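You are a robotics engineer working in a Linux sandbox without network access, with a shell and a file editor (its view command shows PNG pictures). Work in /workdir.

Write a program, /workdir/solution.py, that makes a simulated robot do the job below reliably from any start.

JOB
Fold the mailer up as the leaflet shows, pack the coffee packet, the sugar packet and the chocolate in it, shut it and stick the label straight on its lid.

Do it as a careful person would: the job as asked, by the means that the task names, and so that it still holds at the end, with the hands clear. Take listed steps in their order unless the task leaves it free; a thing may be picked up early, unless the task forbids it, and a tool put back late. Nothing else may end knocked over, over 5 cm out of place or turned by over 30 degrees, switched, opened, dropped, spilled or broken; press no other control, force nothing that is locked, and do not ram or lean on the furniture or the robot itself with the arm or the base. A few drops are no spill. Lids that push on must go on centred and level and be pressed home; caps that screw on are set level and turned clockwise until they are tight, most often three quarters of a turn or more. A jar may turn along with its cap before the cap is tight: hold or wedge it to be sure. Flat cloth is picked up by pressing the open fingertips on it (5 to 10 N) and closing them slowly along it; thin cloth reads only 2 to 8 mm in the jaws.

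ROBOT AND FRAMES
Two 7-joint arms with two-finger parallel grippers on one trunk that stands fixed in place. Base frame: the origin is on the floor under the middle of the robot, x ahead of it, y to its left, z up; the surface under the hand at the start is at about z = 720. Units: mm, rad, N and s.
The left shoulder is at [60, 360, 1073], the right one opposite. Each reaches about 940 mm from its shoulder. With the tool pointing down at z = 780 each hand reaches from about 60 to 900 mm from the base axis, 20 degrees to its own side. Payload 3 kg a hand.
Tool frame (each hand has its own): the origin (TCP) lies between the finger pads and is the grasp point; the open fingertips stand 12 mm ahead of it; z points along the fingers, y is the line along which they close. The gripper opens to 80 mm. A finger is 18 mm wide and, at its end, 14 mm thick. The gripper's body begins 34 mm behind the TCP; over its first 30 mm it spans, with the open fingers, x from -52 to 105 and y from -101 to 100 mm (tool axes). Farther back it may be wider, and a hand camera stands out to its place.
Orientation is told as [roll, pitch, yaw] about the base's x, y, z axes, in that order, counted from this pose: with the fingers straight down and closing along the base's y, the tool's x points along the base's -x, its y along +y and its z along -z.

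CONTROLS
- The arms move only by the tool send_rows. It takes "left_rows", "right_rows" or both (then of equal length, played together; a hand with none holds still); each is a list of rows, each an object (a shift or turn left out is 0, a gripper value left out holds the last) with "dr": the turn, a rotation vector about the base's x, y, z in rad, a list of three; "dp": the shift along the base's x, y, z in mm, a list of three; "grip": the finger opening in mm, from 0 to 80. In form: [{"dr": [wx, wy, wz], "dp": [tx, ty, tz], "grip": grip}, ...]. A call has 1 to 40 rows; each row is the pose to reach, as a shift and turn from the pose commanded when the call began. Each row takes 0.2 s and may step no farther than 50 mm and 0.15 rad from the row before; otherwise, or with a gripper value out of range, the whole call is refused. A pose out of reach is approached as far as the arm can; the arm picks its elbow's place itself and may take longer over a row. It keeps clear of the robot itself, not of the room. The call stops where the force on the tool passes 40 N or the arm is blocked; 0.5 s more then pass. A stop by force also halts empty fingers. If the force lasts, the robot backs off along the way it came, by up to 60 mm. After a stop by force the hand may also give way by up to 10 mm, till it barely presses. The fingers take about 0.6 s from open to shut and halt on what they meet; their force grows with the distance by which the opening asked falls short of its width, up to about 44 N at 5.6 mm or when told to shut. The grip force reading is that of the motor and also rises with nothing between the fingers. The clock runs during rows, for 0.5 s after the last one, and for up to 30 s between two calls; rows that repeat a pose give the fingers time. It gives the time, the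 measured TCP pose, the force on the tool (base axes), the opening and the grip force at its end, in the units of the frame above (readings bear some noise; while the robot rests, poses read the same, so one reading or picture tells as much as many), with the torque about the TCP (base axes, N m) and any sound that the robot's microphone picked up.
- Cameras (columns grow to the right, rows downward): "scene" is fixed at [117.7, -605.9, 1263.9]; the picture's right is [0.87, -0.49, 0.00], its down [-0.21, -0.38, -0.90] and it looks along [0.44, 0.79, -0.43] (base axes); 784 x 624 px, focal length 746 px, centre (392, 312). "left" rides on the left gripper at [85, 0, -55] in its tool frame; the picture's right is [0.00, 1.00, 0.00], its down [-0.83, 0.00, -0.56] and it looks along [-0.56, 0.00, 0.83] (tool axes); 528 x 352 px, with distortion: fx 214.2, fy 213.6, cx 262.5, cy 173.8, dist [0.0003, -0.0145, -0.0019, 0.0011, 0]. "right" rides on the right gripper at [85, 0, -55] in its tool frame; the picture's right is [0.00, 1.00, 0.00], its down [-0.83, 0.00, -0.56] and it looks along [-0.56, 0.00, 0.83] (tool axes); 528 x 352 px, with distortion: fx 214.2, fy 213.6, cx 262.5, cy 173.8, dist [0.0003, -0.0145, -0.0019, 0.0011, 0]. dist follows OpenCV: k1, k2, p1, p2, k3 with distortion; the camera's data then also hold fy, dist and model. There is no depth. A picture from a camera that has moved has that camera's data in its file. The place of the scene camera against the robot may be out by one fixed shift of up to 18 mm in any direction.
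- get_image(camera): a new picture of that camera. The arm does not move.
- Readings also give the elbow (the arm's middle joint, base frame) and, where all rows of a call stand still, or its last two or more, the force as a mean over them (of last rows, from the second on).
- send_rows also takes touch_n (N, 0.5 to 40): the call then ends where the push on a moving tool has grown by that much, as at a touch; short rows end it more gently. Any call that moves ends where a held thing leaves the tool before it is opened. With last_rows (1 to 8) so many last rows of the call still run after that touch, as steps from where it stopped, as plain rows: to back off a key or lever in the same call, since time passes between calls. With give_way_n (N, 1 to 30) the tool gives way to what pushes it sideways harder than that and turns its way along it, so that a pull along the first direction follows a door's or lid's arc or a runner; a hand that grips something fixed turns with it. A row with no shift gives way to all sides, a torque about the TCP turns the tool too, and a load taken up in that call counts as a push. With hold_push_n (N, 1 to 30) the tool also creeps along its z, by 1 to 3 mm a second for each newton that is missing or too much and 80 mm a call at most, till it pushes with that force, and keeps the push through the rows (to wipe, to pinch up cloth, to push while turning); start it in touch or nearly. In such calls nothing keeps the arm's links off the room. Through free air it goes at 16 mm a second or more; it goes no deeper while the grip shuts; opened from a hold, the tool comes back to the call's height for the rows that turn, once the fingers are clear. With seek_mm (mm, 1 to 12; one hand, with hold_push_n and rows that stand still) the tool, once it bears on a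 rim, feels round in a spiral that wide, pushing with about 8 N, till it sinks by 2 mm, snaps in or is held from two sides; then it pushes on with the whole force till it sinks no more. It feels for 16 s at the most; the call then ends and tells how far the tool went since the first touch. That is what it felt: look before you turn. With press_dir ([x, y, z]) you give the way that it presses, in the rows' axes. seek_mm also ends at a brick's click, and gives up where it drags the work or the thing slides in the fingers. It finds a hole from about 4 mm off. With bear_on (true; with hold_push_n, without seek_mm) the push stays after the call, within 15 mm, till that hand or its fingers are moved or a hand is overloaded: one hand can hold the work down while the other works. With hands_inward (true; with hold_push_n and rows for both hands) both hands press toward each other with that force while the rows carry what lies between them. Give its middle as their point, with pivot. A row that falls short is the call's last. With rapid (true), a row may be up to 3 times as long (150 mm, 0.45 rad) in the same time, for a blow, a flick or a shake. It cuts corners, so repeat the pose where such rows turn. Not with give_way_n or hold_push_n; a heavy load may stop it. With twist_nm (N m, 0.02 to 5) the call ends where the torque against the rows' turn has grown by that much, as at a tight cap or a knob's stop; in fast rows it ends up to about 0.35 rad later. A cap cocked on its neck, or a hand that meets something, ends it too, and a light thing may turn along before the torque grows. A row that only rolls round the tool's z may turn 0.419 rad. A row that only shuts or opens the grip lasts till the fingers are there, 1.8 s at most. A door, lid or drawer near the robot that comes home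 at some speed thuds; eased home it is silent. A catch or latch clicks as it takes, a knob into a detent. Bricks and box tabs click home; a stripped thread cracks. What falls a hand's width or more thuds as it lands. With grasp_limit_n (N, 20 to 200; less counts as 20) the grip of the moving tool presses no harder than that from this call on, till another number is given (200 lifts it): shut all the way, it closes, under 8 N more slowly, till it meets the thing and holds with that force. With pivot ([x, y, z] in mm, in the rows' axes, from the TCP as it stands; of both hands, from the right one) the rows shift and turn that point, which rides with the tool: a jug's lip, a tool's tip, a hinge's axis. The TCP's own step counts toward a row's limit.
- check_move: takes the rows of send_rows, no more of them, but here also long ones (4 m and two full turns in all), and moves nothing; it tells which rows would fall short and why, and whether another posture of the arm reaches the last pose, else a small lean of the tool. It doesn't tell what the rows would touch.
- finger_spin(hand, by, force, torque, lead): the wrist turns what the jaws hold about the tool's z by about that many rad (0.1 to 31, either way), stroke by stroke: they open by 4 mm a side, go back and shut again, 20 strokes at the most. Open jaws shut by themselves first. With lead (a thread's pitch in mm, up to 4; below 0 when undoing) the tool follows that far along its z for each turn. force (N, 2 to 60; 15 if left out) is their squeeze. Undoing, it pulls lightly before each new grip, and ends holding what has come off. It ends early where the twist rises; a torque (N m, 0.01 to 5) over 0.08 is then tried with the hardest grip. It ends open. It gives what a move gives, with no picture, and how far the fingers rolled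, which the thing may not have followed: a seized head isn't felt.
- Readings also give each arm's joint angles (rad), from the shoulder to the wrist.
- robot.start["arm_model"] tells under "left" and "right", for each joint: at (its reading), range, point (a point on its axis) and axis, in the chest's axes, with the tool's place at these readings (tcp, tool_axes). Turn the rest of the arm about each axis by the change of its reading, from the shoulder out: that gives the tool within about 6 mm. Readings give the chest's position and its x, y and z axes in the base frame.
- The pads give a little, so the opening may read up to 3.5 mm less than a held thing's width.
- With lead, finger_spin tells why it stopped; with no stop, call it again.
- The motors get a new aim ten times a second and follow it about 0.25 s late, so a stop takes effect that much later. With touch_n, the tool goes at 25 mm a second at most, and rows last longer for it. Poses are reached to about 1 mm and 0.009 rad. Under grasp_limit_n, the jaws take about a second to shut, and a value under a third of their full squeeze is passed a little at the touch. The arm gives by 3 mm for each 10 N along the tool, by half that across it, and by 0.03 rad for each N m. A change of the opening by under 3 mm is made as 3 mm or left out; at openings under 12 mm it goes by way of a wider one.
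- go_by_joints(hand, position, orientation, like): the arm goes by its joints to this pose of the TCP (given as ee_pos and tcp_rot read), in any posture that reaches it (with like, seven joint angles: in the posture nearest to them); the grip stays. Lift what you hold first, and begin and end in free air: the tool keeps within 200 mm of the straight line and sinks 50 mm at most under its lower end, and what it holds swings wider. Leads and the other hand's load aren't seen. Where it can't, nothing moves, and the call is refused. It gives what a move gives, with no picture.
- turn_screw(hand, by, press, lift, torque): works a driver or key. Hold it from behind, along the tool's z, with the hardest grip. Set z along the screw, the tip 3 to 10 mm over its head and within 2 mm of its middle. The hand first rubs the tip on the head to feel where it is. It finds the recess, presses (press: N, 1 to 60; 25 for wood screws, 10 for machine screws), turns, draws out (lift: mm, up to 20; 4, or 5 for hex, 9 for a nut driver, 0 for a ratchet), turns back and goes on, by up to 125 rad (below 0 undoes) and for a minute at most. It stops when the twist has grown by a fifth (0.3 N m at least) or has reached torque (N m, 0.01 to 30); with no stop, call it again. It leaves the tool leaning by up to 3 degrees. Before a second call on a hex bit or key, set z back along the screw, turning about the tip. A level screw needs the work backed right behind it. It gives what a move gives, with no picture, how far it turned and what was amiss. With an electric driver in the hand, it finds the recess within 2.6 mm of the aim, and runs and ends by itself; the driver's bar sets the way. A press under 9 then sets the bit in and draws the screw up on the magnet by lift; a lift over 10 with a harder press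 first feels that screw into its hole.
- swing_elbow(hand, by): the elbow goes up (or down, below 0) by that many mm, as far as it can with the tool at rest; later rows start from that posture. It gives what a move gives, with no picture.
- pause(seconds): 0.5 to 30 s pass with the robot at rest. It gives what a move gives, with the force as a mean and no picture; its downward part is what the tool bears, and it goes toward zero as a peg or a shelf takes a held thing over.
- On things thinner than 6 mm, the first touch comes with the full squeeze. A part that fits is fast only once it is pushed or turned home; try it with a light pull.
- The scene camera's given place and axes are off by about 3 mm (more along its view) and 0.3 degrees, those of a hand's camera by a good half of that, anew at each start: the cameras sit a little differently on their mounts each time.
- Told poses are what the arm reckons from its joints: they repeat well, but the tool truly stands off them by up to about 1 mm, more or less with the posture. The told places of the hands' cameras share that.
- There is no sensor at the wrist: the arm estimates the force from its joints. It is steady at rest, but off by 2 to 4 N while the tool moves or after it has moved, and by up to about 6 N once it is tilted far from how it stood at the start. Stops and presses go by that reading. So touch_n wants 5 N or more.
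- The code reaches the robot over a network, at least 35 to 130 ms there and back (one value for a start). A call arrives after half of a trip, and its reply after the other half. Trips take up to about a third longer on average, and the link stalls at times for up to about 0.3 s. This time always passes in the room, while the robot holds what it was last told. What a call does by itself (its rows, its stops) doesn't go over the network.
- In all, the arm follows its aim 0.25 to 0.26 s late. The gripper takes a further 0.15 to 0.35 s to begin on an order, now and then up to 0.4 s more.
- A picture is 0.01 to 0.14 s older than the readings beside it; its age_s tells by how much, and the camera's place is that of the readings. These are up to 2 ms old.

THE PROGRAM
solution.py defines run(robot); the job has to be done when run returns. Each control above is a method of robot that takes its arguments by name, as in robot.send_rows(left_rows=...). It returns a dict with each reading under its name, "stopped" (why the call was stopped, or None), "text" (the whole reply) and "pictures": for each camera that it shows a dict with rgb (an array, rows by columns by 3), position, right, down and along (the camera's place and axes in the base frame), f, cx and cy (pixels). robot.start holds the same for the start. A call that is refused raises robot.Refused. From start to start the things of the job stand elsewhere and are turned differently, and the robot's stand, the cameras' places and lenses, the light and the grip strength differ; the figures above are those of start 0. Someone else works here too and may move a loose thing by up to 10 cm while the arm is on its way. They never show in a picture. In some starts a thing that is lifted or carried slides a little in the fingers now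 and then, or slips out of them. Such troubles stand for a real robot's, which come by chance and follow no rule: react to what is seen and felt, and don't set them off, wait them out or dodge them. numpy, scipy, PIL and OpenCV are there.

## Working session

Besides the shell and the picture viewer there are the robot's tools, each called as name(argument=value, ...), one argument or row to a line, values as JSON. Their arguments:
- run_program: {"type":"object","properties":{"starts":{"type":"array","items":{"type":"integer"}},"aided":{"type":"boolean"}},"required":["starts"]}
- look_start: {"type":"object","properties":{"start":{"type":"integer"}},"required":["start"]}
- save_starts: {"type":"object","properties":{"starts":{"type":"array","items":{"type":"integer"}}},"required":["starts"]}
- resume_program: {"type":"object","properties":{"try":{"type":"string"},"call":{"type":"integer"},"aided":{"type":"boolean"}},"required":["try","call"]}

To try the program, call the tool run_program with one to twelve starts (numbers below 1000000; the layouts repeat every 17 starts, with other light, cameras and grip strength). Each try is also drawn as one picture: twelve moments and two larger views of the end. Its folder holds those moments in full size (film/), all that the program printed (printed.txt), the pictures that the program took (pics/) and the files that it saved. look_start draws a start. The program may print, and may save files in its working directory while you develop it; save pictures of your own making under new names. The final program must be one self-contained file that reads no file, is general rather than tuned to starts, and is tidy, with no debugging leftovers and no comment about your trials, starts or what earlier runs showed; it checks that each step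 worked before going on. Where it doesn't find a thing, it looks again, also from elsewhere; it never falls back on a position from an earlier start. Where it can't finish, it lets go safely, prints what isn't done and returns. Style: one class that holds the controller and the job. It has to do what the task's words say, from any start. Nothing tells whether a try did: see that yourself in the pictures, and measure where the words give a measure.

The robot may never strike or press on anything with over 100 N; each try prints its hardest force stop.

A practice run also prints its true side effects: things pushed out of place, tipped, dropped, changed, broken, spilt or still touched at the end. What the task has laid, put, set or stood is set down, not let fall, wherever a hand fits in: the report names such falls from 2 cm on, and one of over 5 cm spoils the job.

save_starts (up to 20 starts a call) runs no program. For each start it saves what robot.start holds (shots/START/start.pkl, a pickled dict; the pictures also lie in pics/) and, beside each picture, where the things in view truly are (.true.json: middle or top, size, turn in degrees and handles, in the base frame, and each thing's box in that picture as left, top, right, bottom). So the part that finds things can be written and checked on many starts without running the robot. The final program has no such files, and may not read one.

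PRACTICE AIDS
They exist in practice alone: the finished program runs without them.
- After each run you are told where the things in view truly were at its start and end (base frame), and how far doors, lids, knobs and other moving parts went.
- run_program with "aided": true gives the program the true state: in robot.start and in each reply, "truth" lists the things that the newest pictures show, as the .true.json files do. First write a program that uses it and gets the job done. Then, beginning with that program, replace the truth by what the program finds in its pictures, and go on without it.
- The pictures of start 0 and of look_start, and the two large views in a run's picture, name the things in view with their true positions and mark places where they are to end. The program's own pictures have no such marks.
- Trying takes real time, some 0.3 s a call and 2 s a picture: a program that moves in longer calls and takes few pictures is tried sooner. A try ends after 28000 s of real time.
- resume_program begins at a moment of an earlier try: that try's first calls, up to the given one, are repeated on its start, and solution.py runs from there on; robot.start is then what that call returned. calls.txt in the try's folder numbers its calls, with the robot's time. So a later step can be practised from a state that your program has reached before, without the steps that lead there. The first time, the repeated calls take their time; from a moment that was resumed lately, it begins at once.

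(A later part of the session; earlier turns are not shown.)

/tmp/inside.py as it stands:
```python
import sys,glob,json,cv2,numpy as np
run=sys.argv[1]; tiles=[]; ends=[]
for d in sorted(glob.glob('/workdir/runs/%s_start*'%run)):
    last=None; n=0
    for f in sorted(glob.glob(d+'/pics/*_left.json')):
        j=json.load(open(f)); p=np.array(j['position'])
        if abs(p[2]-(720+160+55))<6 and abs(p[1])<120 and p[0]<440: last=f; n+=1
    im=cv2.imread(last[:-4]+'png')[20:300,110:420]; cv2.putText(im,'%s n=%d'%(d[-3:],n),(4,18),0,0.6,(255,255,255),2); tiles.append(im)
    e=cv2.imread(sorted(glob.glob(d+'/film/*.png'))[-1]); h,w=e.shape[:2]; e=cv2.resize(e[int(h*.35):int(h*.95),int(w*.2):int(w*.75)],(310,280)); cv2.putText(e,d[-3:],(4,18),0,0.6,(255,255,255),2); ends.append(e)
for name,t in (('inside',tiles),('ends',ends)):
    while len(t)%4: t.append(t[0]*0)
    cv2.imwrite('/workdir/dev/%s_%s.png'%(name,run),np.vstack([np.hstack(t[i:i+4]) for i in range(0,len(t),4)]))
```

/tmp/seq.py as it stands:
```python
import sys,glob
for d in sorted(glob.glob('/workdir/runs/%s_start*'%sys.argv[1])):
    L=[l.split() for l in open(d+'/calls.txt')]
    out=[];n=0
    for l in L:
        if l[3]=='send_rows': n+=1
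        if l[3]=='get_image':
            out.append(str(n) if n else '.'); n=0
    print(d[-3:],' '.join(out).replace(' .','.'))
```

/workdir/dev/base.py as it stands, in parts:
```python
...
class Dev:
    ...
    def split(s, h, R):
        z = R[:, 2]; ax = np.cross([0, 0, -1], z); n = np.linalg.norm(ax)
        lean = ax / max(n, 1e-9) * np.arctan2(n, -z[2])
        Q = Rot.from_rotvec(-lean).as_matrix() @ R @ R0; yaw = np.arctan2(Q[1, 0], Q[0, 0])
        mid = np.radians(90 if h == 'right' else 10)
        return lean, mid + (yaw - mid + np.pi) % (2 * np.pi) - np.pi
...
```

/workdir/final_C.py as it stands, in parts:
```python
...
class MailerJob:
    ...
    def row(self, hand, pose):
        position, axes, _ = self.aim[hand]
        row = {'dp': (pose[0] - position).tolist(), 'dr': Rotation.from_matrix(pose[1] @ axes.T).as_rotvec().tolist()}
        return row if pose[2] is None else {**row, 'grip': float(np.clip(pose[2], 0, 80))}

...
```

```bash
cd /workdir; cmp solution.py final_C.py && cmp solution.py runs/128_start239/solution.py && echo same; export OMP_NUM_THREADS=1; python /tmp/inside.py 128; python /tmp/seq.py 128
```

```text
same
228 1..... 1... 10. 13 8. 11 6 9. 2. 11 5 9 15 12 9 15 13 11 2 16 12 10 17 8. 1 1 5 5 2 1 5 5 2 1 11 2 1 5 5 3. 11 13 12 7. 2 1 6 15... 13.
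229 1..... 1... 10. 10. 12 9. 12 6 9. 2. 10 5 9 15 12 9 15 13 11 2 16 13 11 18 8. 1 1 5 5 2 1 5 5 2 1 5 5 3. 11 13 12 8. 2 1 6 17... 13.
230 1..... 1... 10. 13 8. 7. 12 6 9. 2. 10 5 9 15 12 9 15 12 11 2 15 12 11 16 8. 1 1 5 5 2 1 5 5 2 1 5 5 3. 11 13 12 8. 2 1 6 15... 13.
231 1..... 1... 10. 13 8. 12 6 9. 2. 10 6 9 15 12 9 15 5 10 2 26 12 11 17 8. 1 1 5 5 2 1 5 5 2 1 5 5 3. 11 13 12 7. 2 1 6 15... 13.
232 1..... 1... 10. 12 8. 11 6 8. 2. 10 5 9 15 13 9 15 12 10 2 24 12 11 18 8. 1 1 5 5 2 1 5 5 2 1 5 5 3. 11 13 12 7. 2 1 6 15... 13.
233 1..... 1... 10. 13 8. 7. 12 6 9. 2. 11 6 9 15 12 9 15 5 10 2 18 12 11 16 8. 1 1 5 5 2 1 5 5 2 1 5 5 3. 11 13 12 8. 2 1 6 17... 13.
234 1..... 1... 10. 12 8. 7. 12 6 9. 2. 10 5 9 15 12 9 15 5 10 2 17 12 11 16 8. 1 1 5 5 2 1 5 5 2 1 5 5 3. 11 13 12 7. 2 1 11 1 6 15... 13.
235 1..... 1... 10. 13 8. 7. 11 6 8. 2. 11 6 9 15 12 9 15 12 10 2 14 12 10 23 8. 1 1 5 5 2 1 5 5 2 1 5 5 3. 11 13 12 8. 2 1 6 15... 13.
236 1..... 1... 10. 12 8. 7. 12 6 9. 2. 10 5 9 15 12 9 15 5 10 2 19 12 11 17 8. 1 1 5 7 2 1 5 5 2 1 5 5 2 1 5 5 3. 11 13 12 7. 2 1 6 15... 13.
237 1..... 1... 10. 10. 13 8. 7. 11 6 8. 2. 11 5 9 15 12 9 15 5 10 2 17 12 10 17 8. 1 1 5 5 2 1 5 5 2 1 5 5 3. 11 13 12 7. 2 1 6 15... 13.
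238 1..... 1... 10. 10. 12 8. 12 6 8. 2. 11 5 9 15 12 9 15 5 10 2 18 12 10 18 8. 1 1 5 5 2 1 5 5 2 1 5 5 3. 11 13 12 8. 2 1 6 15... 13.
239 1..... 1... 10. 10. 12 8. 11 6 8. 2. 10 6 9 15 12 9 15 12 11 2 17 12 11 16 8. 1 1 5 5 2 1 3 6 2 1 5 5 2 1 5 5 3. 11 13 12 7. 2 1 6 15... 13.
```

View /workdir/dev/inside_128.png

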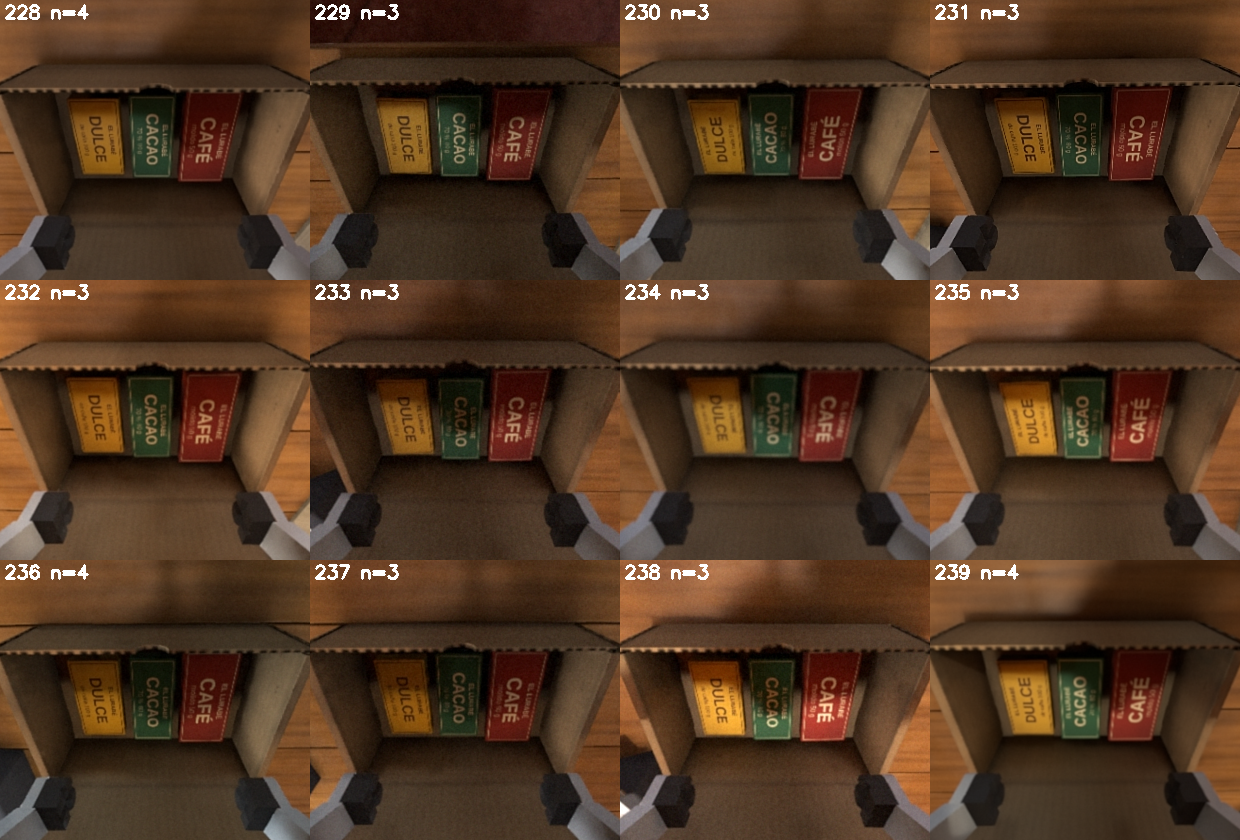

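View /workdir/dev/ends_128.png

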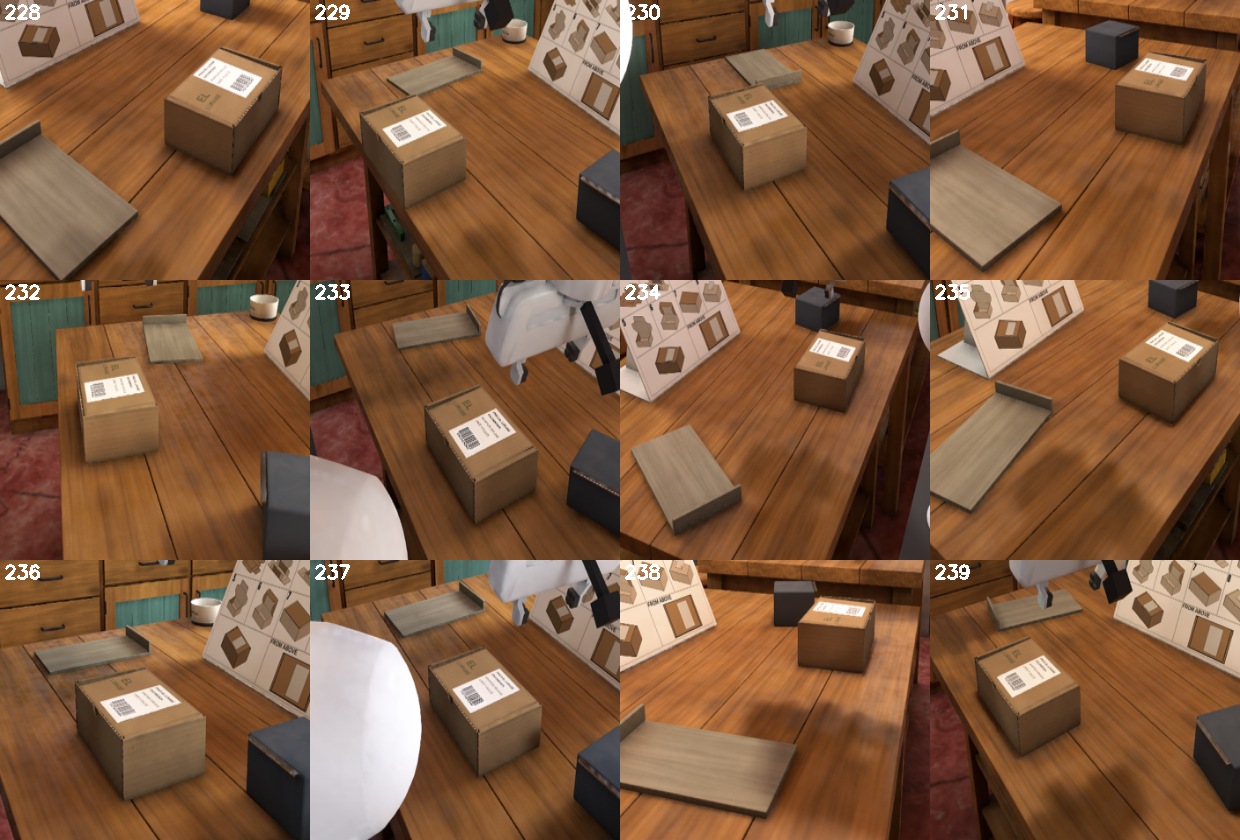

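```bash
cd /workdir; export OMP_NUM_THREADS=1; cat > /tmp/re.py <<'EOF'
import glob,os,cv2,numpy as np,json
rows=[]
def pics(s):
    d='/workdir/runs/128_start%d'%s
    fs=sorted(f for f in glob.glob(d+'/pics/*.png') if not os.path.basename(f).startswith('000'))
    L=[l.split() for l in open(d+'/calls.txt')]; n=0; out=[]
    for l in L:
        if l[3]=='send_rows': n+=1
        if l[3]=='get_image': out.append(n); n=0
    return fs,out
for s,pat,idx in ((228,[1,11,2,1],[0,1,2,3]),(236,[1,5,7,2,1],[0,2,3,4]),(239,[1,3,6,2,1],[0,1,3,4]),(234,[2,1,11,1],[0,1,2,3])):
    fs,n=pics(s); k=next(i for i in range(len(n)) if n[i:i+len(pat)]==pat); row=[]
    for j in idx:
        im=cv2.resize(cv2.imread(fs[k+j]),(396,264)); cv2.putText(im,'%d %s'%(s,os.path.basename(fs[k+j])[:-4]),(4,18),0,0.6,(255,255,255),2); row.append(im)
    rows.append(np.hstack(row))
cv2.imwrite('/workdir/dev/retries_128.png',np.vstack(rows))
EOF
python /tmp/re.py
```

```text
Traceback (most recent call last):
  File "/tmp/re.py", line 1, in <module>
    import glob,os,cv2,numpy as np,json
    import re
  File "/tmp/re.py", line 1, in <module>
    import glob,os,cv2,numpy as np,json
    import numpy
    from numpy.__config__ import show_config
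    from numpy._core._multiarray_umath import (
    from . import (
    from .fromnumeric import any
    from . import _methods, overrides
    import pickle
    __all__.extend([x for x in dir() if re.match("[A-Z][A-Z0-9_]+$", x)])
AttributeError: module 're' has no attribute 'match' (consider renaming '/tmp/re.py' since it has the same name as the standard library module named 're' and prevents importing that standard library module)
```

View /workdir/dev/retries_128.png

```text
The path /workdir/dev/retries_128.png does not exist. Please provide a valid path.
```

```bash
mv /tmp/re.py /tmp/retries.py; rm -rf /tmp/__pycache__; cd /workdir; OMP_NUM_THREADS=1 python /tmp/retries.py
```

```text
(no output)
```

View /workdir/dev/retries_128.png

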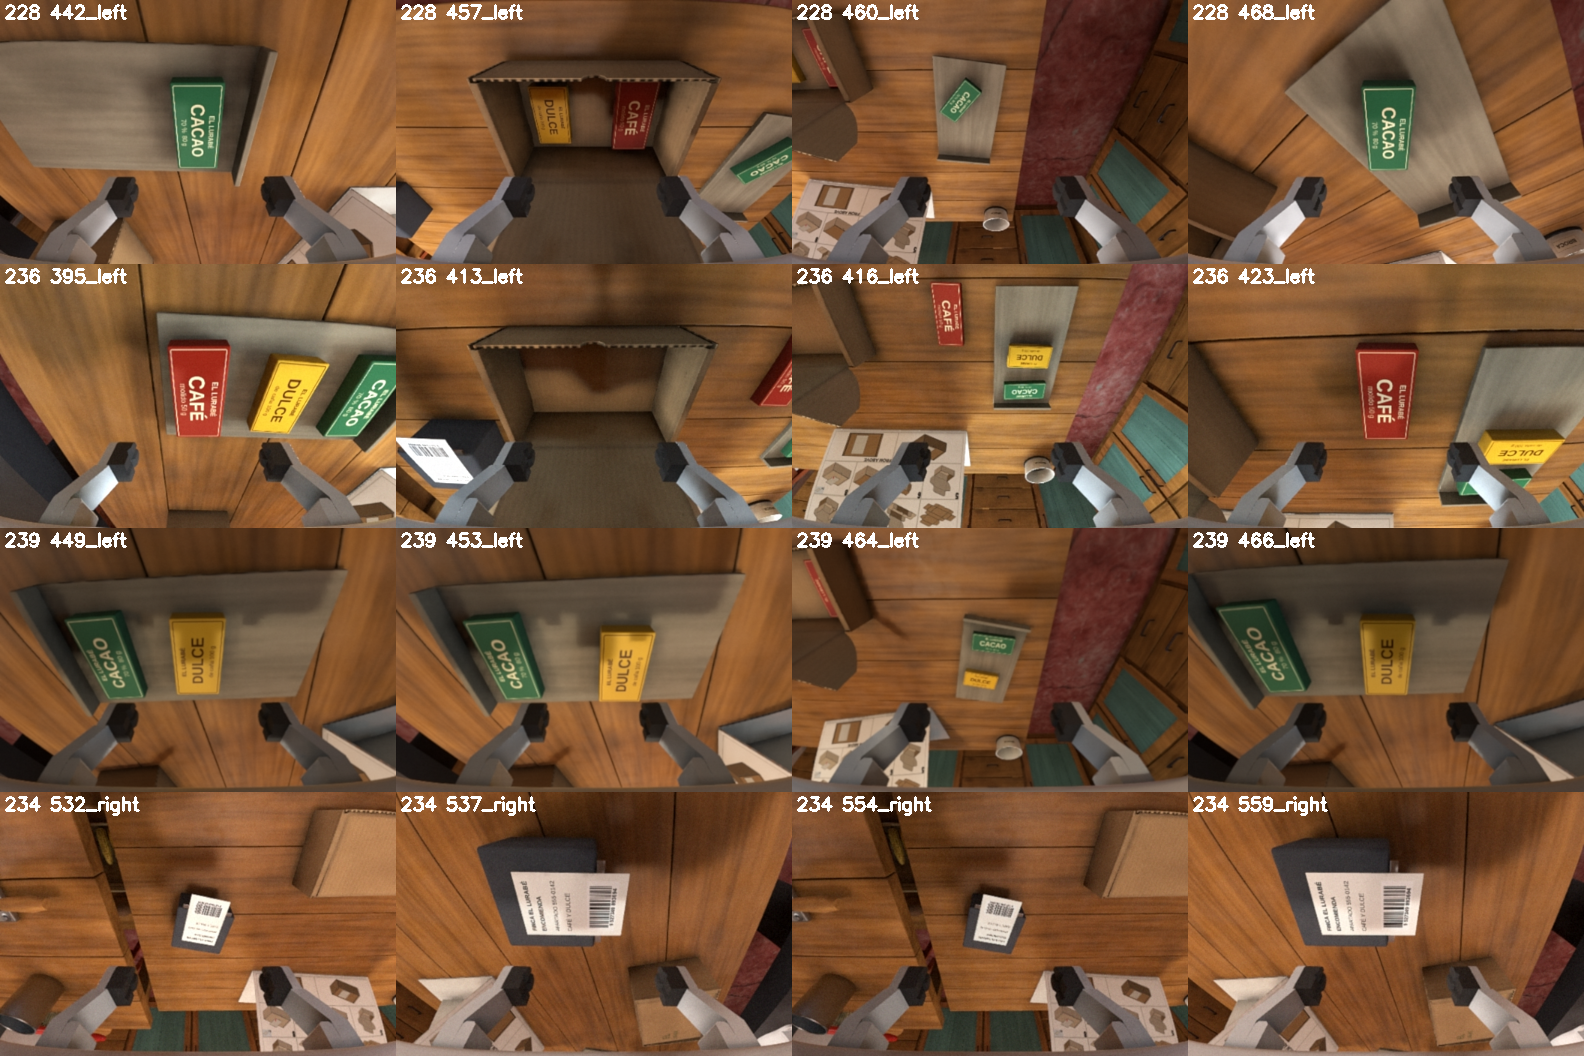

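```bash
cd /workdir && cmp solution.py final_C.py && echo same && python3 -c "import ast;ast.parse(open('solution.py').read());print('parses')" && wc -l solution.py && grep -nE "open\(|truth|pickle|imread|imwrite|np\.load|np\.save" solution.py | head
```

```text
same
parses
1643 solution.py
```

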